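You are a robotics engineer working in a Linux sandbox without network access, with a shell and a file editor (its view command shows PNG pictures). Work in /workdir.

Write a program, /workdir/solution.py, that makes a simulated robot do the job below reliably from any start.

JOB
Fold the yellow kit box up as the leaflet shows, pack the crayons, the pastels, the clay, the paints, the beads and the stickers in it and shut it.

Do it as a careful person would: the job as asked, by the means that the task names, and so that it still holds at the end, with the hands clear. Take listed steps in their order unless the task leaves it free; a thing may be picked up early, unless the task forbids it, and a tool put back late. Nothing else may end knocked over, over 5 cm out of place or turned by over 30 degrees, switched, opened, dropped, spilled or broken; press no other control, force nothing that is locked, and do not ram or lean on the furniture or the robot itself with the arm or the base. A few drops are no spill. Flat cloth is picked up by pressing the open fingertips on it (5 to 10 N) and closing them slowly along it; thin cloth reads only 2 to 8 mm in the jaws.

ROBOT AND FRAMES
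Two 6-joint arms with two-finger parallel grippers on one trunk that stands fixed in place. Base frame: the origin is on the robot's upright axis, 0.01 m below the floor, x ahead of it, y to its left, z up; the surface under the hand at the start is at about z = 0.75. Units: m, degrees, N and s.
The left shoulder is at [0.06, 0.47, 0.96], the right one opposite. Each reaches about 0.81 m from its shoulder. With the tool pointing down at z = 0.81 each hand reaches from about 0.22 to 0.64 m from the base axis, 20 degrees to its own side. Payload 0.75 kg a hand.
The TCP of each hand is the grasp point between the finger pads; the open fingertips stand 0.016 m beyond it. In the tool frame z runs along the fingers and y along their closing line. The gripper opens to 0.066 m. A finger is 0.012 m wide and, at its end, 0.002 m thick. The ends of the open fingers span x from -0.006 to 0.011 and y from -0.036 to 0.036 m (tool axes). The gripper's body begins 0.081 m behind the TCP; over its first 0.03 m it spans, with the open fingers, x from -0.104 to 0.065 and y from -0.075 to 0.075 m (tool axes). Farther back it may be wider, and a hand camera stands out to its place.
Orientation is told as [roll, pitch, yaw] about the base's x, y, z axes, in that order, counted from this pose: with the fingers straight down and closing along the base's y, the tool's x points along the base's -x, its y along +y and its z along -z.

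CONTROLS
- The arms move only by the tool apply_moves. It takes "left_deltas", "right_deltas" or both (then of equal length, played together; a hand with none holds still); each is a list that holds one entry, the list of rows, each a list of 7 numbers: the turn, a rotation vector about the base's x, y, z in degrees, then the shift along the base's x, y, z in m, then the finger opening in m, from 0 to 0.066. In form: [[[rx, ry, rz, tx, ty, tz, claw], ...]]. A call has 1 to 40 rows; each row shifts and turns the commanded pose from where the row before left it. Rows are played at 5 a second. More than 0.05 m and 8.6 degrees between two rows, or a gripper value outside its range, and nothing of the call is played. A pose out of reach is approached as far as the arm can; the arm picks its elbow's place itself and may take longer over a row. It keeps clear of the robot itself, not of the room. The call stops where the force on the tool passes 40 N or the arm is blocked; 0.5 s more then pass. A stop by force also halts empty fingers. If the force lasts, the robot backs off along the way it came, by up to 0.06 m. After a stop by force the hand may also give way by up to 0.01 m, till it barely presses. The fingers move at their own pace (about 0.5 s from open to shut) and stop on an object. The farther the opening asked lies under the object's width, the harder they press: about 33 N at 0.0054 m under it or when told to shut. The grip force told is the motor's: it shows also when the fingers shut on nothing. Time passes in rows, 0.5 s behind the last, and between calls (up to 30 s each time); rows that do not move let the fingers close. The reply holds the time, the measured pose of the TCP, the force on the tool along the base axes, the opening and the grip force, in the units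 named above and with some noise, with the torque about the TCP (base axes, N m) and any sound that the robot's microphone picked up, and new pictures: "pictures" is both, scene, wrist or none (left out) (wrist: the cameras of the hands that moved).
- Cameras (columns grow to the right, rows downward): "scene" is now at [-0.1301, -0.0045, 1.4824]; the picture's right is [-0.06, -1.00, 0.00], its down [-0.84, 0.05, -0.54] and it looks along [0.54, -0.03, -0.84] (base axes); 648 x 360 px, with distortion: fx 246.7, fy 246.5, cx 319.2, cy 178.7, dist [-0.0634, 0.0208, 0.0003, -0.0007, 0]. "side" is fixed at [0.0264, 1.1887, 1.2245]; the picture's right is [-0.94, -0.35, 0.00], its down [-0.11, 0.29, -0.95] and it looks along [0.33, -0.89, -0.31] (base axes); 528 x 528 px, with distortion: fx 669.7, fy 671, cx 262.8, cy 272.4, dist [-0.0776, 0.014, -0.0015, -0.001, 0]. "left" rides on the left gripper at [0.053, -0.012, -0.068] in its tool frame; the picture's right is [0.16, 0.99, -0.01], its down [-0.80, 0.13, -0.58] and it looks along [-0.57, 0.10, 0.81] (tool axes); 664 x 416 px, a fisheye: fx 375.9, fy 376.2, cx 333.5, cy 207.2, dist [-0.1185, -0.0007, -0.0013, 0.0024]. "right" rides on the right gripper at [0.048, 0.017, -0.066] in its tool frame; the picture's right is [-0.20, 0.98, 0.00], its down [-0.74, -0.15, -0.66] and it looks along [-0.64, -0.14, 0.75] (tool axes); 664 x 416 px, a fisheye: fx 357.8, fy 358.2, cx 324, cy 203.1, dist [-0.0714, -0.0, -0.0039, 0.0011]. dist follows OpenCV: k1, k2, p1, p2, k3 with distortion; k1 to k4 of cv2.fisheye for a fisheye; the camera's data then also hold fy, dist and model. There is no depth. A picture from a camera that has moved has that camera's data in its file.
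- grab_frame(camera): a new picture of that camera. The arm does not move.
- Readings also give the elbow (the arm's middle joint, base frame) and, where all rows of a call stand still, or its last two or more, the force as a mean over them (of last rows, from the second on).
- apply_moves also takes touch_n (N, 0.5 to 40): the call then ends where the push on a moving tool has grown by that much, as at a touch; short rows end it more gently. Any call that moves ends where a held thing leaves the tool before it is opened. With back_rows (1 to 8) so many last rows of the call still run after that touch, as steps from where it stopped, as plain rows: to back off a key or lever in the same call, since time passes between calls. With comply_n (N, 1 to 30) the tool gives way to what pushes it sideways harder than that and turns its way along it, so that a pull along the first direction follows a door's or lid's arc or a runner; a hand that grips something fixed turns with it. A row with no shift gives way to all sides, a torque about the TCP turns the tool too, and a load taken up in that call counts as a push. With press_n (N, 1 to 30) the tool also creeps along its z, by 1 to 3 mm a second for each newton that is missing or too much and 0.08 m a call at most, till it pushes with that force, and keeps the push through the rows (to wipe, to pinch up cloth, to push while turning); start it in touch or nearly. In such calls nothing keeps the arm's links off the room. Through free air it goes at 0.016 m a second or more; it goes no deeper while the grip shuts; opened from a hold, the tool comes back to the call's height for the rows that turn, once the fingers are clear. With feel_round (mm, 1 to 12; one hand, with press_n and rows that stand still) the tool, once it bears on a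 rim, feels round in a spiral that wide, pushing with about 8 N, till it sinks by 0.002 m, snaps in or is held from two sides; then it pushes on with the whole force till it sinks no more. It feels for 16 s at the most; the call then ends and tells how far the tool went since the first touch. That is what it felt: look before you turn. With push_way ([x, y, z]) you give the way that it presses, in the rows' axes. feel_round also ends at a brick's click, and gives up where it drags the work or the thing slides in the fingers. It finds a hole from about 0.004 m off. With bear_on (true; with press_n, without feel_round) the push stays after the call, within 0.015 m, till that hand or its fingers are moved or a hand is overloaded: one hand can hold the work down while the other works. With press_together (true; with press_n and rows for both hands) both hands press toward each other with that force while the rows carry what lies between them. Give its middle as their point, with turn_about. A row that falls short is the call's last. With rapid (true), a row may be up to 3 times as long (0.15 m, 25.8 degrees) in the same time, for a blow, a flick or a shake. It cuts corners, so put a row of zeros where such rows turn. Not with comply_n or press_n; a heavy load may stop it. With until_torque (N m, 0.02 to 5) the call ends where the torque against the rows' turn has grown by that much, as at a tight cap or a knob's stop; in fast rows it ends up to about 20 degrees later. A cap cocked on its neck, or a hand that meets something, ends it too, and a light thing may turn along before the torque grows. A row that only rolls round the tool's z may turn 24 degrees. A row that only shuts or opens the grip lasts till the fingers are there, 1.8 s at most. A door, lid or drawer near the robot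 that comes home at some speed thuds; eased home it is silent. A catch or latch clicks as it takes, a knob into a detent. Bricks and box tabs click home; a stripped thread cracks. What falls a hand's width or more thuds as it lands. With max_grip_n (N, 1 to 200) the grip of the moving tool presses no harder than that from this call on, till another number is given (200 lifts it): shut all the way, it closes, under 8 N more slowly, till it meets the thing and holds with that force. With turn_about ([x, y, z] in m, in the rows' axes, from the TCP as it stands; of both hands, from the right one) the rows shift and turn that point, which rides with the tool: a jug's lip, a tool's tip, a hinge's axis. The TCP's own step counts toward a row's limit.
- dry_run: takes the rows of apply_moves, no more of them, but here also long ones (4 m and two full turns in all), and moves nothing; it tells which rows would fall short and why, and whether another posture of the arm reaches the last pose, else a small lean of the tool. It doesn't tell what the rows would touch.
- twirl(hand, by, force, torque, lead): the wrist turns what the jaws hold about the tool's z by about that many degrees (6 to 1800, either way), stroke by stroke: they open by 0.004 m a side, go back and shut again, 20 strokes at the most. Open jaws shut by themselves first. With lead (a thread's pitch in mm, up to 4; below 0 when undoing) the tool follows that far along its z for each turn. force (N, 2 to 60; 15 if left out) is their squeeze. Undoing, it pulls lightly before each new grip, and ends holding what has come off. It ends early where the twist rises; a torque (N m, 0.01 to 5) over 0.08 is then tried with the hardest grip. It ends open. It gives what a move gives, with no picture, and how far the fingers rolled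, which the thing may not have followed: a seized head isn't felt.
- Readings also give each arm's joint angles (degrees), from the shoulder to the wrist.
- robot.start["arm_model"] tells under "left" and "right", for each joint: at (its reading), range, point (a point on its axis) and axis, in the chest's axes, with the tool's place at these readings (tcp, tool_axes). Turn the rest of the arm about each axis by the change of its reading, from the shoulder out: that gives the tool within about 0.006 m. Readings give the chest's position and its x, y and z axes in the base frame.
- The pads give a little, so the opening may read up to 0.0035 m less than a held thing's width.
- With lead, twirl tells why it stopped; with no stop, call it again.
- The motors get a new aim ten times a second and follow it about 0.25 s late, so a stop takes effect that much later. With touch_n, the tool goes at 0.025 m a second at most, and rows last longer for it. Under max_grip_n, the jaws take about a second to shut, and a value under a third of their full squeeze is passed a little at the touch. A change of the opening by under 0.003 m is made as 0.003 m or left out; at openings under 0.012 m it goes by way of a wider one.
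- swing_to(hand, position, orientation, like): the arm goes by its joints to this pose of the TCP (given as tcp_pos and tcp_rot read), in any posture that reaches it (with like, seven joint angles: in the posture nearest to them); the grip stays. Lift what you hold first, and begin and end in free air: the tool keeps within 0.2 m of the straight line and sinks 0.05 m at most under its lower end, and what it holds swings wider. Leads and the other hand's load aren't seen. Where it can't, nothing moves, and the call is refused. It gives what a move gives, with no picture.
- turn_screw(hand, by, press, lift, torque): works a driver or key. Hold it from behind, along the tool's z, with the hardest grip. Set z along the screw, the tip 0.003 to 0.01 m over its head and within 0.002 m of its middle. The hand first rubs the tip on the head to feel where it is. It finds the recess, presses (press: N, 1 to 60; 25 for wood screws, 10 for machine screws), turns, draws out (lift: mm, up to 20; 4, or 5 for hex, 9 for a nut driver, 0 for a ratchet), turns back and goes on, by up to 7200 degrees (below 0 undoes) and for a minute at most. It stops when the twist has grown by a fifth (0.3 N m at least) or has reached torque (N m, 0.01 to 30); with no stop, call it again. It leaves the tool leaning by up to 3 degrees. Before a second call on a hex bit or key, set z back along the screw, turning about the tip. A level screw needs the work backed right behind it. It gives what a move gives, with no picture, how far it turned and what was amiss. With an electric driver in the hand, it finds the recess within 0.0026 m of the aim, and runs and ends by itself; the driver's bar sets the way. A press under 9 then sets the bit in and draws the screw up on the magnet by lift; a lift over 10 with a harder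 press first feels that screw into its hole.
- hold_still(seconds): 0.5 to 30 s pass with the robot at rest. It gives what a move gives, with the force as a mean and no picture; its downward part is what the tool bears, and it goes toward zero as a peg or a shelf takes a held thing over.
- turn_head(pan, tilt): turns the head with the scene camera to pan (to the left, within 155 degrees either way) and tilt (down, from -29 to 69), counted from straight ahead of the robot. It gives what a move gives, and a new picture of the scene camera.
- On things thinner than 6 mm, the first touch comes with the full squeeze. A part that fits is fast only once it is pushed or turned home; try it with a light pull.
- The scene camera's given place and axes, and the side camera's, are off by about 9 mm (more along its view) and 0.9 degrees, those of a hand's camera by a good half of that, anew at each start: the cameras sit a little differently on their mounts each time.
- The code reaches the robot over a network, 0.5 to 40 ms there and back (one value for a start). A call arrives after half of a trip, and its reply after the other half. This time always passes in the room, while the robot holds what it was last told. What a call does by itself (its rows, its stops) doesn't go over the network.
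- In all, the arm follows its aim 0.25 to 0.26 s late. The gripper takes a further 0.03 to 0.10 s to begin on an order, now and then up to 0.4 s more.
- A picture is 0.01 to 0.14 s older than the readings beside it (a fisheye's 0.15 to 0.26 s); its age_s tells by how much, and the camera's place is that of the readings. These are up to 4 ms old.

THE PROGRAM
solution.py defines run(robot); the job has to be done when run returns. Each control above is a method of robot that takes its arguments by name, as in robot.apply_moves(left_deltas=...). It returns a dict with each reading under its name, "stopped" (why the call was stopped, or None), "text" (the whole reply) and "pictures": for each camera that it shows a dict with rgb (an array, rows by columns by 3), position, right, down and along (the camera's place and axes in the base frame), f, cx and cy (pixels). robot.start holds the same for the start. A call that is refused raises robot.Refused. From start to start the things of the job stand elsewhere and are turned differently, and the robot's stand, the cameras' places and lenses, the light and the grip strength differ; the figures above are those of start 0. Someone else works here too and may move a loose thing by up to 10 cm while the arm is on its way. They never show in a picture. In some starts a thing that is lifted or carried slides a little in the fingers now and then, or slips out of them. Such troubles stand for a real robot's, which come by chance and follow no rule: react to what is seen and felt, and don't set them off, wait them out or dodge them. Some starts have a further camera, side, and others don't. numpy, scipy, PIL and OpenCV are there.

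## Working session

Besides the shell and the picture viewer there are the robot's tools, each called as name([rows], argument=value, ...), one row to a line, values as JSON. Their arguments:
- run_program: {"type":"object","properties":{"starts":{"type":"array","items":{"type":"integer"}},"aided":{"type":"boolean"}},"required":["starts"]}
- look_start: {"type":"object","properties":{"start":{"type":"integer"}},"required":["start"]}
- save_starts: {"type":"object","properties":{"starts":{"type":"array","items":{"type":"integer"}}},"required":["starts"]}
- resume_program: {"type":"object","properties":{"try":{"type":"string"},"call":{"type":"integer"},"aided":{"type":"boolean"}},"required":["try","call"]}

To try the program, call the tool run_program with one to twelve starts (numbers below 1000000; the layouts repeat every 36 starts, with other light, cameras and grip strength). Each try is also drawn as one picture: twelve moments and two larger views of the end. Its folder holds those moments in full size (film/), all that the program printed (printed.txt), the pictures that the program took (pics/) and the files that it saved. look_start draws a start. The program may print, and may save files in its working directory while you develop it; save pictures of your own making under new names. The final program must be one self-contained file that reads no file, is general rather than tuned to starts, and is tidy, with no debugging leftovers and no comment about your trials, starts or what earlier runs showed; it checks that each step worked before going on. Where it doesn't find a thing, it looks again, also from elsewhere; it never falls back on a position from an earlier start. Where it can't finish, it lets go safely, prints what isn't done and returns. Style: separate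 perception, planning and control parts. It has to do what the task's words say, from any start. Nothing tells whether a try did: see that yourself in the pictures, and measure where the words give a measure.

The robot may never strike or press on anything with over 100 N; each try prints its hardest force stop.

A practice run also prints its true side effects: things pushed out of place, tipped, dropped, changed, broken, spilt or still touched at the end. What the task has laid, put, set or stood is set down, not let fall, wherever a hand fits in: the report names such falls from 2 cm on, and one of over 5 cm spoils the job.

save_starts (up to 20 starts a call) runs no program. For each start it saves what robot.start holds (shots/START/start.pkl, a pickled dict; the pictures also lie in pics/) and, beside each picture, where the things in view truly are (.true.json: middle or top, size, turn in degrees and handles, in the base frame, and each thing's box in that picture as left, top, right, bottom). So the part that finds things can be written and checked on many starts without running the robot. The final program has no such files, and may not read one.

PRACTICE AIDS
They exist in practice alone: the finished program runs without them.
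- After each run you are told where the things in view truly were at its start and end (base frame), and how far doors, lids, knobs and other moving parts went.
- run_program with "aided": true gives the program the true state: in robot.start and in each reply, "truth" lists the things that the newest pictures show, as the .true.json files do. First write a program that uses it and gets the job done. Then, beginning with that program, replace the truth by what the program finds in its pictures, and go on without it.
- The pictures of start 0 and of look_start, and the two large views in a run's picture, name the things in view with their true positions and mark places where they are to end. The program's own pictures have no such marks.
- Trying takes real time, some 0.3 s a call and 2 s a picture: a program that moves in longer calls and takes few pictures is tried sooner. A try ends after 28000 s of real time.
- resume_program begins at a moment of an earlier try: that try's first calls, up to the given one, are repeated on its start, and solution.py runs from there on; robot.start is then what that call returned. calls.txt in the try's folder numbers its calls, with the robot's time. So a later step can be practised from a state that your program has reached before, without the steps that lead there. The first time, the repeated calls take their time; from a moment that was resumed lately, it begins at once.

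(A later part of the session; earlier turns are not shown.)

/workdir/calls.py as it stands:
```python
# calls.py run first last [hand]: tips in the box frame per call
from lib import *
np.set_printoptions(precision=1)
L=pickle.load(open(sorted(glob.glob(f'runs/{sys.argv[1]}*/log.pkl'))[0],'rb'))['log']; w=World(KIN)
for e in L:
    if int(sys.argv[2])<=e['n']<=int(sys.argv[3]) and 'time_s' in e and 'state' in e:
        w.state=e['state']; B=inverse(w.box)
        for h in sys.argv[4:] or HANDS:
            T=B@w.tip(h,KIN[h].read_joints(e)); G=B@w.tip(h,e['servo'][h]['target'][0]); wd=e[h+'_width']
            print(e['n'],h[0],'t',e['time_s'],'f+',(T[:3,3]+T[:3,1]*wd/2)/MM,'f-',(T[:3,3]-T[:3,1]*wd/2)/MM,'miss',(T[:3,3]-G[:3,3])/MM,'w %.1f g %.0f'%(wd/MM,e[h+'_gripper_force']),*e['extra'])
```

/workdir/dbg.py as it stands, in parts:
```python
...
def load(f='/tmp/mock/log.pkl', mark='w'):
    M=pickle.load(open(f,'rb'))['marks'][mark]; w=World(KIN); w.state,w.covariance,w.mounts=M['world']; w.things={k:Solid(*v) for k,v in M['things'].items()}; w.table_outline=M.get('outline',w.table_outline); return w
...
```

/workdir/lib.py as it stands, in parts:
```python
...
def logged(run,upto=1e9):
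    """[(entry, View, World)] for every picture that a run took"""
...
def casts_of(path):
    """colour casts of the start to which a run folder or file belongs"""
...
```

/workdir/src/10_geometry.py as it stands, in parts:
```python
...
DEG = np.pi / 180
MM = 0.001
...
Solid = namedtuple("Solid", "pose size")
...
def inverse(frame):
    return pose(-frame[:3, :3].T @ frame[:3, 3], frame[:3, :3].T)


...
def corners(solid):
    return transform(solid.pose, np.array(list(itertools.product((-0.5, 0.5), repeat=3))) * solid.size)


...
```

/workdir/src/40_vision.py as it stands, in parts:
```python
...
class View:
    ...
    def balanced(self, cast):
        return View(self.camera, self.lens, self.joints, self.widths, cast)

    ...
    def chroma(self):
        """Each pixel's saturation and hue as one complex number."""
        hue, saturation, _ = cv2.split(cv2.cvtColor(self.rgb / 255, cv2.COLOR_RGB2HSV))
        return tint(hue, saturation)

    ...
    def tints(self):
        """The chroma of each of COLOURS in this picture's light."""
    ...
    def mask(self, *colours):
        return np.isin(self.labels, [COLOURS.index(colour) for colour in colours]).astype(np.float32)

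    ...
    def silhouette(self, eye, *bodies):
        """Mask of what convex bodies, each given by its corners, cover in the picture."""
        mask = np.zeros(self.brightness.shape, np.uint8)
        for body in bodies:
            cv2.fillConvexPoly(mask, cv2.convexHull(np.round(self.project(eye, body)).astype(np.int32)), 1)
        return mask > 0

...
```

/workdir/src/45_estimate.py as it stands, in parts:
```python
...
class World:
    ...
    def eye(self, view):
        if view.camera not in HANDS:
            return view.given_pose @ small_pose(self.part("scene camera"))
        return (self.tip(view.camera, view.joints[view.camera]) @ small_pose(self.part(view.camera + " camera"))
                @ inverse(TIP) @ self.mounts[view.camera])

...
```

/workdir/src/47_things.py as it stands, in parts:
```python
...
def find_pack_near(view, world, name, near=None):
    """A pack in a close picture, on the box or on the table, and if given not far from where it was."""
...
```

```bash
cd /workdir && python3 calls.py 069_start66 193 199 left; python3 calls.py 069_start66 196 199 right; python3 calls.py 069_start50 1 999 left | awk -v n=$(grep "plan front_loc" runs/069_start50/say.txt | sed 's/\[\([0-9]*\)\].*/\1/') '$1>n+5 && $1<n+10'; grep -h "plan front_loc" runs/069*/say.txt | cut -d' ' -f4-; python3 - <<'E'
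from lib import *
L=pickle.load(open('runs/069_start66/log.pkl','rb'))['log']
B=[e['true'][0] for e in L if 'true' in e and e['n'] in (191,206)]; D=inverse(B[0])@B[1]; print('box moved',D[:2,3]/MM,D[1,0]/DEG)
print({e['n']:np.round(e['servo']['left']['q']/DEG) for e in L if e['n'] in (198,199)})
E
python3 sv.py 069_start66:206; cp v/m.png v/a.png; python3 - <<'E'
from lib import *
o=[x for x in logged('069_start32',490) if 478<x[0]['n']]
print([(e['n'],v.camera) for e,v,w in o], o[1][0]['things']['beads'][0][:3,3])
ims=[cv2.resize(np.ascontiguousarray(v.lens['rgb'][...,::-1]),(531,333)) for e,v,w in o[:3]]
a=cv2.imread('v/a.png'); cv2.imwrite('v/m.png',np.vstack([a[:,:1593],np.hstack(ims)]))
E
```

```text
193 l t 441.5 f+ [  -0.2 -145.8   54.9] f- [  -0.3 -103.4  105.1] miss [-0.3 -0.9 -0.5] w 65.7 g 0
194 l t 443.1 f+ [   0.3 -144.8   25.3] f- [   0.5 -102.3   75.4] miss [ 0.4  0.2 -0.1] w 65.7 g 0
195 l t 444.0 f+ [   0.3 -144.8   25.3] f- [   0.5 -102.3   75.4] miss [ 0.4  0.2 -0.1] w 65.7 g 0
196 l t 444.9 f+ [   0.3 -144.8   25.3] f- [   0.5 -102.3   75.4] miss [ 0.4  0.2 -0.1] w 65.7 g 0
197 l t 445.8 f+ [   0.3 -144.8   25.3] f- [   0.4 -102.3   75.4] miss [ 0.4  0.2 -0.1] w 65.7 g 0
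198 l t 447.7 f+ [ -0.8 -92.6  43.9] f- [ -1.1 -66.2 104.3] miss [-0.9  0.7 -0.4] w 65.9 g 1
199 l t 455.1 f+ [ -1.3 -91.3  49.4] f- [ -1.2 -50.6  50.4] miss [-1.2  4.2 16.2] w 40.7 g 13
196 r t 444.9 f+ [-17.2  88.    5.5] f- [19.5 33.5  5.3] miss [ 1.2  0.7 -0.1] w 65.7 g 0
197 r t 445.8 f+ [-17.1  88.3   5.5] f- [19.8 33.7  5.5] miss [1.4 1.  0.1] w 65.9 g 0
198 r t 447.7 f+ [-17.1  88.3   5.5] f- [19.8 33.7  5.5] miss [1.4 1.  0.1] w 65.9 g 0
199 r t 455.1 f+ [-17.2  88.7   5.3] f- [19.7 34.1  5.3] miss [ 1.3  1.4 -0.1] w 65.9 g 0
l 0.09 [-10, 1] r 0.17 [0.0, 0.06, 15, -25, 180]
l 0.16 [-10, 1] r 0.59 [0.0, 0.06, 28, 25, 180]
l 0.16 [-10, 1] r 0.58 [0.0, 0.06, 28, 25, 180]
l 0.05 [0, 1] r 0.47 [0.0, 0.06, 28, 25, 180]
l 0.20 [-10, 1] r 0.19 [0.0, 0.06, 15, 25, 180]
l 0.27 [-10, 1] r 0.27 [0.04, 0.06, 15, -25, 180]
l 0.10 [-10, 1] r 0.34 [0.04, 0.06, 15, -50, 180]
l 0.10 [-10, 1] r 0.37 [0.0, 0.06, 28, 25, 180]
l 0.07 [0, 1] r 0.17 [0.0, 0.06, 15, -25, 180]
l 0.53 [-20, 1] r 0.30 [0.0, 0.06, 15, 25, 180]
l 0.68 [-20, 1] r 0.34 [0.0, 0.06, 15, 25, 180]
l 0.69 [-20, 1] r 0.35 [0.0, 0.06, 15, 25, 180]
l 0.70 [-20, 1] r 0.36 [0.0, 0.06, 15, 25, 180]
box moved [-0.5891  0.2126] 0.018627632518428094
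{198: array([ -36.,   28.,  125., -115.,   39.,   47.]), 199: array([ -37.,   34.,  122., -132.,   52.,   67.])}
069_start66:206 {'fw': (73, 50.0), 'wt': (54, 64.0), 'iw': (104, 14.0), 'ls': (88, nan), 'rs': (86, 86.0), 'lfe': (85, 84.0), 'rfe': (87, 84.0)}
[(480, 'scene'), (483, 'left'), (486, 'left'), (489, 'left')] [0.5264 0.3949 0.7414]awk: fatal: cannot open file `$1>n+5 && $1<n+10' for reading: No such file or directory
Traceback (most recent call last):
  File "/workdir/calls.py", line 10, in <module>
    print(e['n'],h[0],'t',e['time_s'],'f+',(T[:3,3]+T[:3,1]*wd/2)/MM,'f-',(T[:3,3]-T[:3,1]*wd/2)/MM,'miss',(T[:3,3]-G[:3,3])/MM,'w %.1f g %.0f'%(wd/MM,e[h+'_gripper_force']),*e['extra'])
    ~~~~~^^^^^^^^^^^^^^^^^^^^^^^^^^^^^^^^^^^^^^^^^^^^^^^^^^^^^^^^^^^^^^^^^^^^^^^^^^^^^^^^^^^^^^^^^^^^^^^^^^^^^^^^^^^^^^^^^^^^^^^^^^^^^^^^^^^^^^^^^^^^^^^^^^^^^^^^^^^^^^^^^^^^^^^^^^^^^^^^^
BrokenPipeError: [Errno 32] Broken pipe
```

View /workdir/v/m.png

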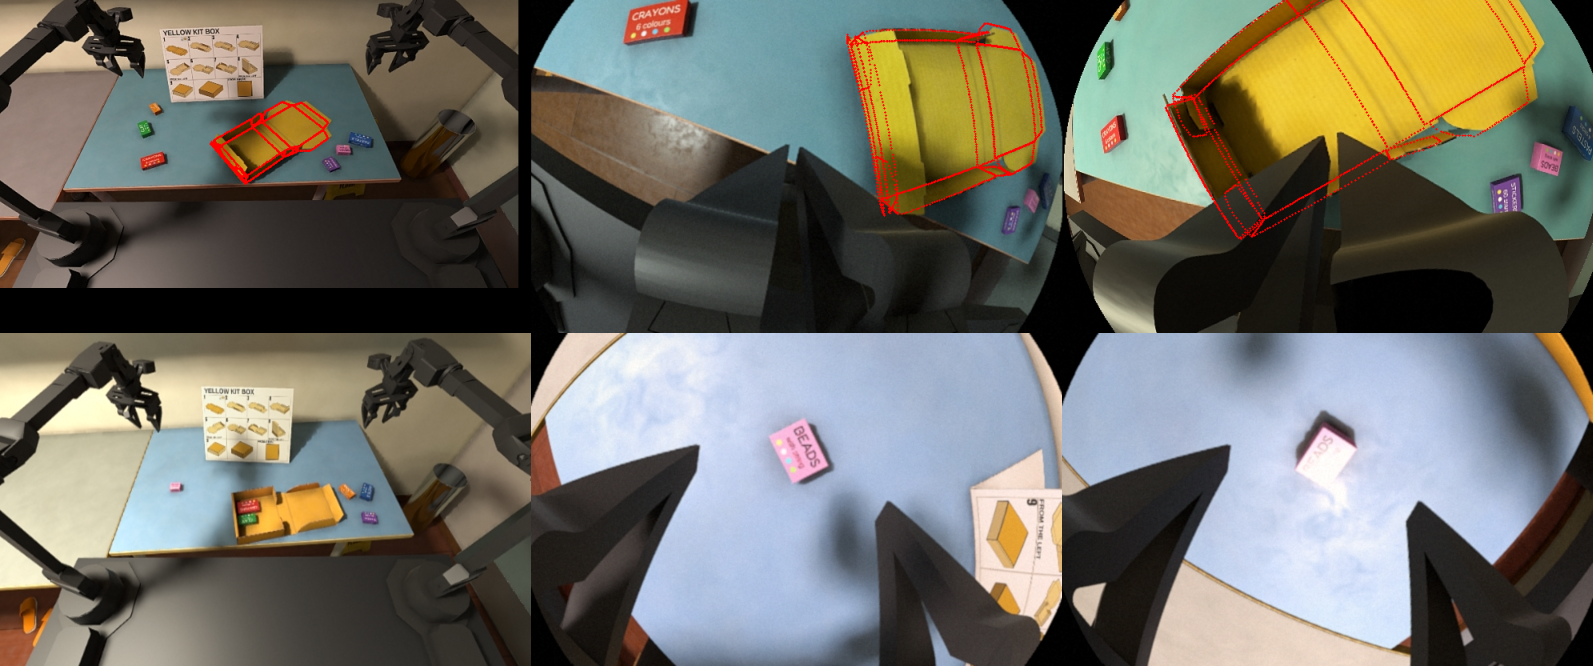

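```bash
cd /workdir && for s in 50 32 22 56 2 41 11; do n=$(grep -m1 "plan front_loc" runs/069_start$s/say.txt | sed 's/\[\([0-9]*\)\].*/\1/'); echo "$s: $(python3 calls.py 069_start$s $((n+5)) $((n+13)) left | awk '{t=$4; if (p && t-p>6 && !d) {print; d=1}; p=t}' | cut -c1-110) $(grep -A1 'plan front_loc' runs/069_start$s/say.txt | grep FAILED)"; done; python3 - <<'E'
from lib import *
e,v,w=[x for x in logged('069_start32',484)][-1]; v=v.balanced(casts_of('069_start32')['left']); P=pickle.load(open('runs/069_start32/log.pkl','rb')); w.table_outline=P['marks']['cal']['outline']
p=Solid(*e['things']['beads']); s=v.silhouette(w.eye(v),corners(p)); c=v.chroma[s]; c=np.median(c.real)+1j*np.median(c.imag)
print(v.mask('beads')[s].mean(),abs(c),np.angle(c)/DEG,{k:(round(abs(t),2),round(np.angle(t)/DEG)) for k,t in v.tints.items()},find_pack_near(v,w,'beads',p))
E
grep -n "def chroma" -B3 -A42 src/40_vision.py; grep -n "^PACKS" -A8 src/30_box.py
```

```text
50: 213 l t 491.1 f+ [  1.6 -92.   44. ] f- [  1.9 -51.4  44.6] miss [ 1.7  3.4 11.4] w 40.6 g 14 [213] FAILED the inner wall does not roll over
32: 193 l t 459.7 f+ [ -1.3 -93.3  31.9] f- [ -1.2 -57.1  31.7] miss [-1.2 -0.1 -1.1] w 36.2 g 0 
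22: 205 l t 469.6 f+ [ -2.5 -92.   37.3] f- [ -2.1 -54.5  37.5] miss [-2.3  1.8  5.3] w 37.5 g 4 
56: 192 l t 440.4 f+ [  0.2 -91.9  34.8] f- [  0.4 -55.6  34.8] miss [0.3 1.3 2.7] w 36.3 g 2 
2: 189 l t 434.6 f+ [  1.  -89.4  48.8] f- [  2.  -51.   49.7] miss [ 1.5  4.9 16.4] w 38.4 g 6 [189] FAILED the inner wall does not roll over
41: 181 l t 415.5 f+ [  1.2 -92.6  35.5] f- [  1.2 -56.5  36. ] miss [1.2 0.5 2.8] w 36.1 g 0 
11: 240 l t 515.2 f+ [  1.4 -95.5  30.9] f- [  1.5 -59.6  30.8] miss [ 1.4 -2.4 -2. ] w 35.9 g 1 
0.08608858 0.18586212 -69.9414 {'crayons': (np.float64(0.68), 5), 'pastels': (np.float64(0.59), -146), 'clay': (np.float64(0.56), 128), 'paints': (np.float64(0.68), 29), 'beads': (np.float64(0.42), -27), 'stickers': (np.float64(0.42), -88), 'table': (np.float32(0.33), -152), 'card': (np.float64(0.68), 44), 'grey': (0, 0)} None
33-        return View(self.camera, self.lens, self.joints, self.widths, cast)
34-
35-    @cached_property
36:    def chroma(self):
37-        """Each pixel's saturation and hue as one complex number."""
38-        hue, saturation, _ = cv2.split(cv2.cvtColor(self.rgb / 255, cv2.COLOR_RGB2HSV))
39-        return tint(hue, saturation)
40-
41-    @cached_property
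42-    def tints(self):
43-        """The chroma of each of COLOURS in this picture's light."""
44-        hue, saturation = np.angle(self.chroma, deg=True) % 360, np.abs(self.chroma)
45-
46-        def typical(first, last, least, default):
47-            chosen = (hue > first) & (hue < last) & (saturation > least) & (self.brightness > 55)
48-            return (np.median(hue[chosen]), np.median(saturation[chosen])) if chosen.mean() > 0.01 else default
49-
50-        table, card = typical(140, 245, 0.13, (200, 0.3)), typical(34, 65, 0.45, (44, 0.68))
51-        tints = {name: tint(pack.hue, pack.saturation) for name, pack in PACKS.items()}
52-        tints.update(table=tint(table[0], min(table[1], 0.48)), card=tint(*card), grey=0)
53-        tints.update(pastels=tint(214, max(0.58, abs(tints["table"]) + 0.26)), paints=tint(card[0] - 15, card[1]))
54-        return tints
55-
56-    @cached_property
57-    def labels(self):
58-        """For each pixel, the number of the nearest of COLOURS."""
59-        nearest = np.argmin([np.abs(muted(self.chroma) - muted(each)) for each in self.tints.values()], 0)
60-        return np.where(self.rgb.max(2) > 33, nearest, COLOURS.index("dark"))
61-
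62-    def mask(self, *colours):
63-        return np.isin(self.labels, [COLOURS.index(colour) for colour in colours]).astype(np.float32)
64-
65-    @cached_property
66-    def backdrop(self):
67-        """+1 where the picture shows card, -1 where it shows the table."""
68-        return (self.yellowness > 0.12) - self.mask("table")
69-
70-    def pixels(self, local):
71-        """Where points given in the camera's frame show in the picture."""
72-        k = self.lens["dist"]
73-        if self.lens["model"] == "fisheye":
74-            radius = np.hypot(local[..., 0], local[..., 1]) + 1e-12
75-            angle = np.minimum(np.arctan2(radius, local[..., 2]), 1.5)
76-            square = angle ** 2
77-            scale = angle * (1 + square * (k[0] + square * (k[1] + square * (k[2] + square * k[3])))) / radius
78-            x, y = local[..., 0] * scale, local[..., 1] * scale
```

```bash
cd /workdir && wc -l src/*.py && cat src/70_job.py
```

```text
   111 src/10_geometry.py
   109 src/20_arm.py
    80 src/30_box.py
   197 src/40_vision.py
   214 src/45_estimate.py
    95 src/46_locate.py
   121 src/47_things.py
   193 src/50_plan.py
   418 src/55_strokes.py
   248 src/57_steps.py
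   199 src/60_control.py
   135 src/65_watch.py
   330 src/70_job.py
    38 src/base0.py
   108 src/devwrap.py
    30 src/e1.py
    25 src/e10.py
    19 src/e11.py
    10 src/e12.py
    22 src/e13.py
    15 src/e14.py
     3 src/e15.py
    12 src/e16.py
    11 src/e17.py
     7 src/e18.py
    41 src/e2.py
    18 src/e3.py
    22 src/e4.py
    21 src/e5.py
    14 src/e6.py
    12 src/e7.py
    17 src/e8.py
    27 src/e9.py
    27 src/kin0.py
  2949 total
# ======================================================================================
# The job
# ======================================================================================
SETTING_TIME = 6  # seconds for which a crease is held so that it keeps its share of the bend
OVERSHOOT = 11 * MM  # a pushing finger that gets this far beyond its aim has lost the card
PACK_GRIP = 10  # newtons


class Job:
    def __init__(self, arms):
        self.arms, self.world, self.watcher = arms, arms.world, Watcher(arms)

    def slide_box(self, *groups):
        """Slides the box if that eases a step of each group; tells whether it has."""
        choices = [pairings(self.world, steps) for steps in groups]
        costs = [best_team(self.world, pairs).cost for pairs in choices]
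        return self.slide(max(costs) > EASY and better_placement(self.world, choices, sum(costs) - 0.5))

    def slide(self, drag):
        if drag:
            self.attempt(self.drag, drag)
            self.watcher.survey()
        return bool(drag)

    def attempt(self, action, *plans):
        """Tells whether an action ran to its end; if not, the hands back off."""
        try:
            action(*plans)
        except Failure as failure:
            R.say('FAILED', str(failure)[:80])
            self.arms.back_off()
            return False
        return True

    def play(self, phase, *plans, **options):
        paths = {plan.hand: plan.stroke[phase] for plan in plans if phase in plan.stroke}
        if paths:
            self.arms.move(paths, **options)

    def begin(self, *plans):
        self.arms.swing({**PARKING, **self.arms.first_stations(*plans)})
        self.play("approach", *plans, rest=1)
        self.arms.settle(plans[0].hand)

    def drag(self, plan):
        self.begin(plan)
        self.play("grip", plan, max_grip_n=25, rest=4)
        self.play("drag", plan, rest=1)
        self.world.move_box(plan.make.keywords["motion"])
        self.play("release", plan, max_grip_n=200)
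        self.play("leave", plan)

    def hold_down(self, worker, holder):
        """The holding hand presses the box down and leans against the push that is to come."""
        pushes = [point.load * [1, 1, 0, 0, 0, 0] for phase in worker.stroke.values() for point in phase]
        hold = holder.stroke["hold"][0]
        self.arms.land({plan.hand: plan.stroke["land"][0] for plan in (worker, holder) if "land" in plan.stroke})
        self.play("grip", holder, rest=3)
        self.arms.move({holder.hand: [hold, hold._replace(load=hold.load - 0.5 * max(pushes, key=np.linalg.norm))]})

    def wedge(self, worker, inward):
        """Slides the outer finger up to a flap's edge; it hops higher if it sticks to the table."""
        arms, hand = self.arms, worker.hand
        arms.land({hand: worker.stroke["land"][0]})
        for height in (0, MM, 2 * MM):
            arms.move({hand: [shifted(point, height * Z) for point in worker.stroke["hop"]]})
            R.say('hop %.1f z %.1f' % (arms.miss(hand) @ inward / MM, arms.miss(hand)[2] / MM))
            if arms.miss(hand) @ inward > -3 * MM:
                break
        self.play("wedge", worker)
        R.say('wedge %.1f z %.1f' % (arms.miss(hand) @ inward / MM, arms.miss(hand)[2] / MM))

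    def pry(self, worker):
        """Works the outer finger under a flat flap's edge."""
        arms, hand, jog = self.arms, worker.hand, worker.stroke["jog"][0]
        inward, table = unit(jog.load[:3] * [1, 1, 0]), arms.lower_finger(hand)[2]
        wanted = jog.tip[2, 3] - worker.stroke["land"][0].tip[2, 3]
        for _ in range(3):
            self.wedge(worker, inward)
            if arms.miss(hand) @ inward < OVERSHOOT:
                break
            arms.offsets[hand] = arms.offsets[hand] - 3 * MM * inward
            self.play("retreat", worker)
        else:
            raise Failure("the finger slides over the card")
        for _ in range(4):
            arms.move({hand: [jog]}, rest=1)
            rise = arms.lower_finger(hand)[2] - table
            if rise > 0.65 * wanted:
                break
            jog = shifted(jog, (wanted - rise) * Z)
        R.say('rise %.1f in %.1f' % (rise / MM, arms.miss(hand) @ inward / MM))
        if arms.miss(hand) @ inward < OVERSHOOT:
            arms.offsets[hand] = arms.offsets[hand] + np.clip(arms.miss(hand) @ inward, -5 * MM, 5 * MM) * inward
        self.play("back", worker)
        self.wedge(worker, inward)
        if "loosen" in worker.stroke:
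            self.play("loosen", worker)
            self.play("retreat", worker)
            self.wedge(worker, inward)

    def fold(self, worker, holder):
        self.begin(worker, holder)
        self.hold_down(worker, holder)
        if "wedge" in worker.stroke:
            self.pry(worker)
        self.play("lift", worker)
        if "nip" in worker.stroke:
            self.play("nip", worker)
            self.arms.wait(SETTING_TIME)
        self.play("grip", worker, rest=3)
        self.play("fold", worker)
        if worker.make.func is ear_folding:
            self.arms.settle(worker.hand)
        self.arms.wait(SETTING_TIME)
        self.play("unload", worker)
        self.play("leave", worker)
        self.play("leave", holder)

    def lock_front(self, worker, holder):
        self.begin(worker, holder)
        self.hold_down(worker, holder)
        self.play("stand", worker, max_grip_n=30)
        self.play("roll", worker)
        if self.arms.miss(worker.hand)[2] > 10 * MM:
            raise Failure("the inner wall does not roll over")
        clicks = self.arms.clicks
        for _ in range(5):
            for phase, rest in (("close", 2), ("squeeze", 7), ("rock", 3)):
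                self.play(phase, worker, max_grip_n=30, rest=rest)
            if self.arms.servos[worker.hand].width < 0.013:
                for phase, grip in (("regrip", 10), ("drag", 10), ("home", 20)):
                    self.play(phase, worker, max_grip_n=grip, rest=6)
            self.play("reopen", worker, max_grip_n=200)
            if self.arms.clicks > clicks:
                break
        else:
            raise Failure("the tabs do not click home")
        self.play("leave", worker)
        self.play("leave", holder)

    def shut_lid(self, swing, holder):
        """The right hand swings the lid over and hands it to the left one, which tucks the flap in."""
        self.begin(swing, holder)
        self.hold_down(swing, holder)
        self.play("fold", swing, rest=2)
        self.play("straddle", swing, rest=3)
        self.play("leave", holder)
        self.play("lower", swing)
        self.watcher.survey({"back wall": 89, "lid": 66}, self.world.angles, busy=swing.hand)
        if lid_turn(self.world) < LID_OVER:
            raise Failure("the lid has slipped from the fingers")
        _, _, tuck, backer = best_team(self.world, pairings(self.world, [TUCK_FLAP]))
        if not tuck:
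            raise Failure("the flap is out of reach")
        self.tuck_flap(tuck, backer, swing)

    def tuck_flap(self, tuck, backer, *relieved):
        """Lowers the lid with its flap held back, and farther back if it lands on the front wall."""
        arms = self.arms
        for plan, before in ((tuck, ()), (backer, relieved)):
            self.play("leave", *before)
            arms.swing(arms.first_stations(plan))
            self.play("approach", plan)
            self.play("meet", plan)
        for _ in range(3):
            self.play("hold", tuck, backer)
            if arms.miss(tuck.hand)[2] < 6 * MM:
                break
            arms.offsets[tuck.hand] = arms.offsets[tuck.hand] + 6 * MM * self.world.box[:3, 1]
        else:
            raise Failure("the flap does not go in")
        arms.offsets[tuck.hand] = 0 * Z
        self.play("unload", tuck, backer, rest=1)
        self.world.expect({"lid flap": 87 * DEG})
        self.play("open", tuck)
        self.press_home(tuck)
        self.play("leave", backer)

    def press_lid(self, plan, idle):
        self.begin(plan, idle)
        self.press_home(plan)

    def press_home(self, plan):
        """Presses ever harder till the lid is down."""
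        pressing = plan.stroke["press"][0]
        for factor in (1, 3, 6):
            self.arms.move({plan.hand: [pressing._replace(load=factor * pressing.load)]}, rest=1)
            R.say('pressed %.1f' % (self.arms.miss(plan.hand)[2] / MM))
            if self.arms.miss(plan.hand)[2] < 0:
                break
        self.arms.wait(SETTING_TIME)
        self.play("leave", plan)

    def perform(self, *groups):
        """Does the easiest step of the first group and looks at the result; returns the step if it has worked."""
        for _ in range(3):
            if not self.slide_box(*groups):
                break
        _, step, worker, holder = best_team(self.world, pairings(self.world, groups[0]))
        if not step:
            raise Failure("there is no room for the hands")
        action = {front_locking: self.lock_front, lid_swinging: self.shut_lid, lid_pressing: self.press_lid}.get(step.make, self.fold)
        before = self.world.angles
        finished = self.attempt(action, worker, holder)
        self.watcher.survey(step.outcome, before)
        return step if finished and self.has_worked(step) else None

    def work_off(self, steps):
        """Does steps till the pictures show that each has worked."""
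        for _ in range(len(steps) + 3):
            done = self.perform(steps)
            steps = [step for step in steps if step is not done]
            if not steps:
                return
        if not all(map(self.has_worked, steps)):
            raise Failure(f"the {next(iter(steps[0].outcome))} does not stay folded")

    def has_worked(self, step):
        return all(self.world.angles[name] >= least * DEG for name, least in zip(step.outcome, np.atleast_1d(step.least)))

    def is_holding(self, plan):
        return abs(self.arms.servos[plan.hand].width - plan.make.keywords["pack"].size[1]) < 0.009

    def set_down(self, plan):
        arms, hand = self.arms, plan.hand
        arms.swing({hand: arms.station(hand, plan.stroke["lift"][-1])}, carrying=True)
        self.play("lower", plan, rest=1, carrying=True)
        arms.settle(hand)
        self.play("sink", plan, carrying=True)
        arms.land({hand: plan.stroke["set"][0]})
        self.play("release", plan, max_grip_n=200, rest=3)
        self.play("leave", plan)

    def transfer(self, take, put):
        self.begin(take)
        self.play("reach", take, rest=1)
        self.play("grip", take, max_grip_n=PACK_GRIP, rest=7)
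        if not self.is_holding(take):
            raise Failure("the fingers have missed the pack")
        self.play("lift", take, carrying=True)
        try:
            self.set_down(put)
        except Slip:
            raise
        except Failure:
            if self.arms.servos[put.hand].target.width == 0 and self.is_holding(take):
                self.play("lift", put, carrying=True)
                self.set_down(take)
            raise

    def rake(self, plan):
        self.begin(plan)
        self.arms.land({plan.hand: plan.stroke["set"][0]})
        self.play("rake", plan)
        self.play("leave", plan)

    def plan_packing(self, name):
        """The way to bring a pack into the box. Where there is none, the box or the pack is to be moved first."""
        world = self.world
        team = plan_transfer(world, name, slots(world, name))
        if team is not NO_TEAM or self.slide_box([packing_step(world, name)]):
            return team
        rake = plan_rake(world, name)
        if rake:
            self.attempt(self.rake, rake)
            return NO_TEAM
        team = plan_transfer(world, name, nearer_spots(world, name))
        if team is NO_TEAM:
            self.slide(plan_room(world, name))
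        return team

    def pack(self, name, pack):
        """Lays a pack, last seen as `pack`, in its place. One that has fallen into the box is laid down anew."""
        world, watcher, laid = self.world, self.watcher, True
        for tries in range(9):
            if pack and laid and is_packed(world, name, pack, neatly=tries < 4):
                watcher.packed.add(name)
                world.things.pop(name, None)
                return
            watcher.packed.discard(name)
            take = None
            if pack:
                world.things[name] = pack
                _, _, take, put = self.plan_packing(name)
            laid = not take or self.attempt(self.transfer, take, put)
            pack = watcher.recheck(name, put.make.keywords["pack"]) if take and laid else watcher.search(name)
        raise Failure(f"the {name} cannot be brought into the box")

    def fold_box(self, groups=FOLDING):
        for steps in groups:
            self.work_off(steps)
            if steps[0] is LOCK_FRONT:
                self.world.locked = list(LOCK_FRONT.outcome)
                self.world.expect({name: angle * DEG for name, angle in LOCK_FRONT.outcome.items()})

    def pack_box(self):
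        """The packs on that side go first toward which the box stands. Then all are checked once more."""
        world = self.world
        self.slide_box(*([packing_step(world, name)] for name in PACKS))
        for name in sorted(PACKS, key=lambda name: packing_step(world, name).hands != [nearer_hand(world.box)]):
            self.pack(name, self.watcher.search(name))
        self.watcher.survey()
        for name in PACKS:
            self.pack(name, self.watcher.recheck(name, slots(world, name)[0]))

    def shut_box(self):
        for _ in range(7):
            turn = lid_turn(self.world)
            if turn > 175:
                return
            steps = [PRESS_LID] if turn > 171 else [LIFT_LID, SWING_LID, TUCK_FLAP][np.searchsorted((8, LID_OVER), turn):]
            self.perform(*([step] for step in steps))
        raise Failure("the lid does not stay shut")


def run(robot):
    arms = Arms(robot, World({hand: Kinematics(hand) for hand in HANDS}))
    job = Job(arms)
    parts = {"finding the box": job.watcher.calibrate, "folding it": job.fold_box, "packing it": job.pack_box, "shutting it": job.shut_box}
    try:
        for name, part in list(parts.items()):
            part()
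            del parts[name]
    except (Failure, robot.Refused) as failure:
        print(f"Not done: {', '.join(parts)} ({failure}).")
        arms.back_off()
    job.attempt(arms.swing, PARKING)
```

```bash
cd /workdir && cat src/60_control.py src/65_watch.py
```

```text
# ======================================================================================
# Control
# ======================================================================================
Row = namedtuple("Row", "q width load heading", defaults=(None,))


class Servo:
    """Leads one soft arm's command by its sag and its friction, so that the joints arrive where they should."""

    def __init__(self, kinematics, reply):
        self.kinematics = kinematics
        self.read(reply)
        self.target = Row(self.q, OPEN, NO_LOAD)
        self.lean, self.bias = np.zeros(6), np.zeros(6)
        self.command = kinematics.forward(self.aim(self.q) + START_LEAD)

    def read(self, reply):
        self.q = self.kinematics.read_joints(reply)
        self.width = reply[self.kinematics.hand + "_width"]

    def aim(self, q):
        load = self.kinematics.gravity_load(q)
        return q - SAG_PER_LOAD * load + self.lean * (FRICTION + FRICTION_PER_LOAD * np.abs(load)) + self.bias

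    def loaded(self, row):
        return row.q + self.kinematics.deflection(row.q, row.load)

    def advance(self, row):
        """The robot's row of seven numbers that leads on to this target."""
        loaded = self.loaded(row)
        if row.heading is None:
            change = (loaded - self.loaded(self.target)) / (0.04 * DEG) + (loaded - row.q) / (0.5 * DEG)
        else:
            change = 0.25 * np.sign(self.kinematics.solve(pose(MM * row.heading) @ self.kinematics.forward(row.q), row.q) - row.q)
        self.lean = np.clip(self.lean + change, -1, 1)
        self.bias *= np.exp(-np.abs(row.q - self.target.q)[:5].max() / (40 * DEG))
        command = self.kinematics.forward(self.aim(loaded))
        turn = rotation_vector(command[:3, :3] @ self.command[:3, :3].T) / DEG
        deltas = np.r_[turn, command[:3, 3] - self.command[:3, 3], row.width]
        self.target, self.command = row, command
        return deltas

    def push(self):
        """The force with which the fingertips push, from how far the joints lag behind their aims."""
        compliance = np.stack([self.kinematics.deflection(self.q, axis) for axis in np.eye(6)[:3]], 1)
        return np.linalg.lstsq(compliance, self.loaded(self.target) - self.q, rcond=None)[0]

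    def correct(self):
        """Learns from where the joints came to rest in free air."""
        error = self.target.q - self.q
        off = np.abs(error) > DEG * np.array([0.08, 0.08, 0.12, 0.2, 0.2, 0.5])
        self.bias += np.clip(error, -DEG, DEG) * off * np.where(error * self.lean > 0, 0.8, 0.3)
        self.lean = np.sign(error) * off

    def recover(self):
        """After a stop the robot has put its command back to where the arm stands."""
        self.target = Row(self.q, self.target.width, NO_LOAD)
        self.lean, self.bias = np.zeros(6), np.zeros(6)
        self.command = self.kinematics.forward(self.aim(self.q))


class Arms:
    """Moves the fingertips of both hands along true paths and takes pictures."""

    def __init__(self, robot, world):
        self.robot, self.world = robot, world
        self.servos = {hand: Servo(world.kinematics[hand], robot.start) for hand in HANDS}
        self.offsets, self.clicks = dict.fromkeys(HANDS, 0 * Z), 0

    def tip(self, hand):
        return self.world.tip(hand, self.servos[hand].q)

    def target(self, hand):
        return self.world.tip(hand, self.servos[hand].target.q)

    def miss(self, hand):
        return self.tip(hand)[:3, 3] - self.target(hand)[:3, 3]

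    def lower_finger(self, hand):
        tip, width = self.tip(hand), self.servos[hand].width
        return tip[:3, 3] - np.sign(tip[2, 1]) * tip[:3, 1] * width / 2

    def views(self, reply):
        joints = {hand: servo.q for hand, servo in self.servos.items()}
        widths = {hand: servo.width for hand, servo in self.servos.items()}
        return [View(camera, picture, joints, widths, self.world.casts.get(camera, 1))
                for camera, picture in reply["pictures"].items() if camera != "side"]

    def look(self, *cameras):
        return [view for camera in cameras for view in self.views(self.robot.grab_frame(camera=camera))]

    def note(self, reply):
        """Takes in the readings of a reply; raises if the robot stopped."""
        self.clicks += reply["text"].count("click")
        for servo in self.servos.values():
            servo.read(reply)
            if reply["stopped"]:
                servo.recover()
        if reply["stopped"]:
            raise (Slip if "left the tool" in reply["stopped"] else Failure)(reply["stopped"])
        return reply

    def wait(self, seconds):
        self.note(self.robot.hold_still(seconds=seconds))

    def play(self, rows, rest=0, carrying=False, **options):
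        """Plays equally long lists of rows, one for each hand that moves. A slip ends them only if `carrying`."""
        rows = {hand: part + part[-1:] * rest for hand, part in rows.items()}
        deltas = np.array([[self.servos[hand].advance(row) for row in part] for hand, part in rows.items()])
        size = np.maximum(np.linalg.norm(deltas[..., :3], axis=2) / 8.5, np.linalg.norm(deltas[..., 3:6], axis=2) / 0.049)
        pieces = np.maximum(np.ceil(size.max(0)), 1).astype(int)
        deltas[..., :6] /= pieces[None, :, None]
        deltas = np.round(np.repeat(deltas, pieces, 1), 9)
        both = {hand: rows.get(hand, [servo.target] * len(pieces)) for hand, servo in self.servos.items()}
        for first in range(0, deltas.shape[1], 40):
            lists = {hand + "_deltas": [part[first:first + 40].tolist()] for hand, part in zip(rows, deltas)}
            try:
                self.note(self.robot.apply_moves(**lists, **options))
            except Slip as stop:
                if carrying:
                    raise
                played = first + int(re.findall(r"row (\d+)", f"{stop} row 40")[0])
                done = min(np.searchsorted(np.cumsum(pieces), played), len(pieces) - 1)
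                return self.play({hand: part[done:] for hand, part in both.items()}, carrying=len(pieces) == 1, **options)

    def move(self, paths, rest=0, **options):
        """Follows straight lines through waypoints; the hands reach their n-th waypoints together."""
        rows = {hand: [self.servos[hand].target] for hand in paths}
        for leg in zip(*([shifted(goal, self.offsets[hand]) for goal in path] for hand, path in paths.items())):
            starts = [self.world.tip(hand, rows[hand][-1].q) for hand in paths]
            count = 1
            for start, goal in zip(starts, leg):
                distance, angle = separation(start, goal.tip)
                count = max(count, int(np.ceil(max(distance / goal.pace, angle / min(7 * DEG, 8 * goal.pace)) - 0.2)))
            for hand, start, goal in zip(paths, starts, leg):
                before = rows[hand][-1]
                for share in np.arange(1, count + 1) / count:
                    q = self.world.joints_for(hand, blend(start, goal.tip, share), rows[hand][-1].q)
                    if q[2] < KINK + DEG or np.any(q < JOINT_RANGE[0]) or np.any(q > JOINT_RANGE[1]):
                        raise Failure(f"the {hand} hand cannot reach its way")
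                    rows[hand].append(Row(q, before.width + share * (goal.width - before.width),
                                          before.load + share * (goal.load - before.load), goal.heading))
        self.play({hand: part[1:] for hand, part in rows.items()}, rest, **options)

    def land(self, goals):
        """Lets the hands sink under their waypoints' loads till they bear; later moves keep to the height found."""
        self.offsets.update({hand: self.offsets[hand] * [1, 1, 0] + LANDING * Z for hand in goals})
        for _ in range(8):
            if not goals:
                return
            self.move({hand: [goal] for hand, goal in goals.items()}, rest=1)
            for hand in goals:
                self.offsets[hand] = self.offsets[hand] + self.miss(hand) * Z
            goals = {hand: goal for hand, goal in goals.items() if abs(self.miss(hand)[2]) > 0.5 * MM}

    def swing(self, goals, rest=0, carrying=False):
        """Moves by the joints through free air; `goals` holds joint angles and an opening for a hand."""
        self.offsets.update(dict.fromkeys(goals, 0 * Z))
        before = {hand: self.servos[hand].target[:2] for hand in HANDS}
        rows = {hand: [] for hand in HANDS}
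        for station in Room(self.world).route(before, goals):
            count = 0
            for hand in HANDS:
                tips = [self.world.tip(hand, q) for q in np.linspace(before[hand][0], station[hand][0], 9)]
                distance, angle = 8 * np.max([separation(a, b) for a, b in zip(tips, tips[1:])], 0)
                count = max(count, int(np.ceil(max(distance / 0.042, angle / (8 * DEG), 1e-3))))
            for hand in HANDS:
                rows[hand] += [Row(q, station[hand][1], NO_LOAD)
                               for q in np.linspace(before[hand][0], station[hand][0], count + 1)[1:]]
            before = station
        self.play({hand: rows[hand] for hand in goals}, rest, carrying)

    def station(self, hand, waypoint):
        return self.world.joints_for(hand, waypoint.tip), waypoint.width

    def first_stations(self, *plans):
        return {plan.hand: self.station(plan.hand, plan.stroke["approach"][0]) for plan in plans}

    def back_off(self):
        """After a stop: both hands let go and rise, the higher one first."""
        room = Room(self.world)
        for hand in sorted(HANDS, key=lambda hand: -self.tip(hand)[2, 3]):
            servo = self.servos[hand]
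            rows = [Row(q, min(servo.width + 0.016, OPEN), NO_LOAD)
                    for q in np.linspace(servo.q, room.lifted(hand, servo.q, 0.07, 0), 8)]
            with suppress(Failure):
                self.play({hand: rows[:1] * 2 + rows}, max_grip_n=200)

    def settle(self, *hands, within=1.5 * MM):
        """Works off what is left of the hands' errors in free air."""
        for _ in range(4):
            off = [hand for hand in hands if np.linalg.norm(self.miss(hand)) > within]
            if not off:
                return
            for hand in off:
                self.servos[hand].correct()
            self.play({hand: [self.servos[hand].target] for hand in off}, rest=1)


# ======================================================================================
# Control: looking
# ======================================================================================
CALIBRATION_VIEWS = 7
PLATE_POINTS = np.array(list(itertools.product(np.linspace(0, 0.16, 8), np.linspace(-0.35, 0.35, 20), [0.83])))


class Watcher:
    """Takes the cameras to where they see what is needed and keeps the world up to date."""

    def __init__(self, arms):
        self.arms, self.world, self.robot = arms, arms.world, arms.robot
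        self.packed = set()
        self.cameras = {view.camera: View(view.camera, view.lens, view.joints, {view.camera: AJAR}) for view in arms.look(*HANDS)}

    def go(self, stations, rest=0):
        try:
            self.arms.swing(stations, rest)
        except Failure:
            self.arms.back_off()
            self.arms.swing(stations, rest)

    def overview(self, pan=0):
        self.go(PARKING)
        return self.arms.views(self.robot.turn_head(pan=pan, tilt=52))[0]

    def note_things(self, view):
        """Updates the things around the box; tells which packs were seen."""
        seen = find_packs(view, self.world, [name for name in PACKS if name not in self.packed])
        self.world.things.update(seen)
        return seen

    def look_from(self, *plans):
        self.go(self.arms.first_stations(*plans), rest=3)
        return self.arms.look(*(plan.hand for plan in plans))

    def survey(self, expected=None, before=None, busy=None):
        """Finds the box anew, first from the head and then with the hands, of which one may be busy.

        `expected` holds the degrees to which creases are thought to have gone from their angles `before`.
        """
        world, expected = self.world, {name: angle * DEG for name, angle in (expected or {}).items()}
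        changes = {name: angle - before[name] for name, angle in expected.items()}
        world.expect(expected)
        angles, scene = world.angles, self.arms.look("scene")[0] if busy else self.overview()
        locate_box(world, changes, scene)
        self.note_things(scene)
        plans = plan_survey(world, self.cameras, changes, {busy: self.arms.servos[busy].q} if busy else {})
        views = self.look_from(*plans) if plans else []
        world.expect(angles)
        R.say('agreeing', locate_box(world, changes, scene, *views))
        return views

    def inspect(self, name, near):
        """A pack as the hands' cameras show it near a place, or None."""
        world, best, pack = self.world, -1, near
        for plan in itertools.islice(plan_views(world, near.pose[:3, 3]), 3):
            self.go({other(plan.hand): PARKING[other(plan.hand)]})
            view, = self.look_from(plan)
            found = find_pack_near(view, world, name, near)
            best, pack = max((best, pack), (plainness(view, world, name, found), found), key=lambda entry: entry[0])
            if best > 0.62:
                break
        return pack

    def search(self, name):
        """Finds a pack on the table, looking to both sides if need be, or else on the box."""
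        for pan in (0, 30, -30):
            if name in self.note_things(self.overview(pan)):
                return self.inspect(name, self.world.things[name])
            for view in self.survey() if pan == 0 else ():
                pack = find_pack_near(view, self.world, name)
                if pack:
                    return self.inspect(name, pack)
        return None

    def recheck(self, name, laid):
        """Finds a pack that has been laid down. One that shows nowhere is too like the card, and lies as it was laid."""
        return self.inspect(name, laid) or self.search(name) or laid

    def calibration_postures(self, hand):
        """Postures as unlike each other as can be, from all of which the hand sees the flat blank."""
        targets = {"left": (-0.08, 0.03), "right": (0.05, 0.22)}[hand]
        choices = dict(target=[y * Y for y in targets], distance=(0.22, 0.3), lean=(10, 25, 40),
                       bearing=range(-120, 121, 40), spin=range(-150, 151, 60))
        tips = np.array([plan.stroke["approach"][0].tip for plan in Options(self.world, hand, viewing, choices, margin=0.04).plans()
                         if plan.cost < 1.8])
        options = self.world.joints_for(hand, tips[(tips @ self.world.mounts[hand])[:, 2, 2] < -0.65])
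        chosen = [options[0]]
        while len(chosen) < CALIBRATION_VIEWS:
            chosen.append(options[np.argmax(cdist(options, chosen, "seuclidean", V=options.var(0)).min(1))])
        return sorted(chosen, key=lambda q: q[5])

    def calibrate(self):
        """Finds the flat box and, by it, the errors of the arms and the cameras.

        The grey base plate gives the head camera's colour cast, and the table that of the others.
        """
        world = self.world
        for view in self.arms.views(self.robot.start):
            if view.camera in HANDS:
                given = inverse(world.kinematics[view.camera].read_tcp(self.robot.start)) @ view.given_pose
                world.mounts[view.camera] = fit_mount(view, given)
        world.casts["scene"] = typical_colour([self.overview()], PLATE_POINTS)
        for pan in (0, 25, -25):
            scene = self.overview(pan)
            score, x, y, yaw = search_blank(scene, scene.given_pose)
            if score > 0.5:
                break
        else:
            raise Failure("the flat box is not to be seen")
        world.state[world.slots["box"]] = 0, 0, yaw, x, y, TABLE_GUESS
        self.note_room(scene)
        table = transform(world.box, (EDGE_POINTS + 0.05 * EDGE_OUTWARDS)[BLANK_RIM])
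        table, views = table[sample(scene.mask("table"), scene.project(scene.given_pose, table)) > 0.9], [scene]
        for hand in HANDS:
            taken = []
            for q in self.calibration_postures(hand):
                self.go({**PARKING, hand: (q, OPEN)}, rest=3)
                taken += self.arms.look(hand)
            world.casts[hand] = typical_colour(taken, table) / typical_colour([scene], table)
            views += [view.balanced(world.casts[hand]) for view in taken]
        guesses = [align_to_blank(view, inverse(world.box) @ world.eye(view)) for view in views]
        agreeing = world.refine(views, match_outline, (4, 4, 4, 8, 5, 3, 3), guesses)
        R.say('agreeing', agreeing)
        self.note_room(scene)

    def note_room(self, view):
        world, eye = self.world, self.world.eye(view)
        world.table_outline, leaflet = find_table(view, eye, world.table), find_leaflet(view, eye, world.table)
        if leaflet:
            world.things["leaflet"] = leaflet
        self.note_things(view)
```

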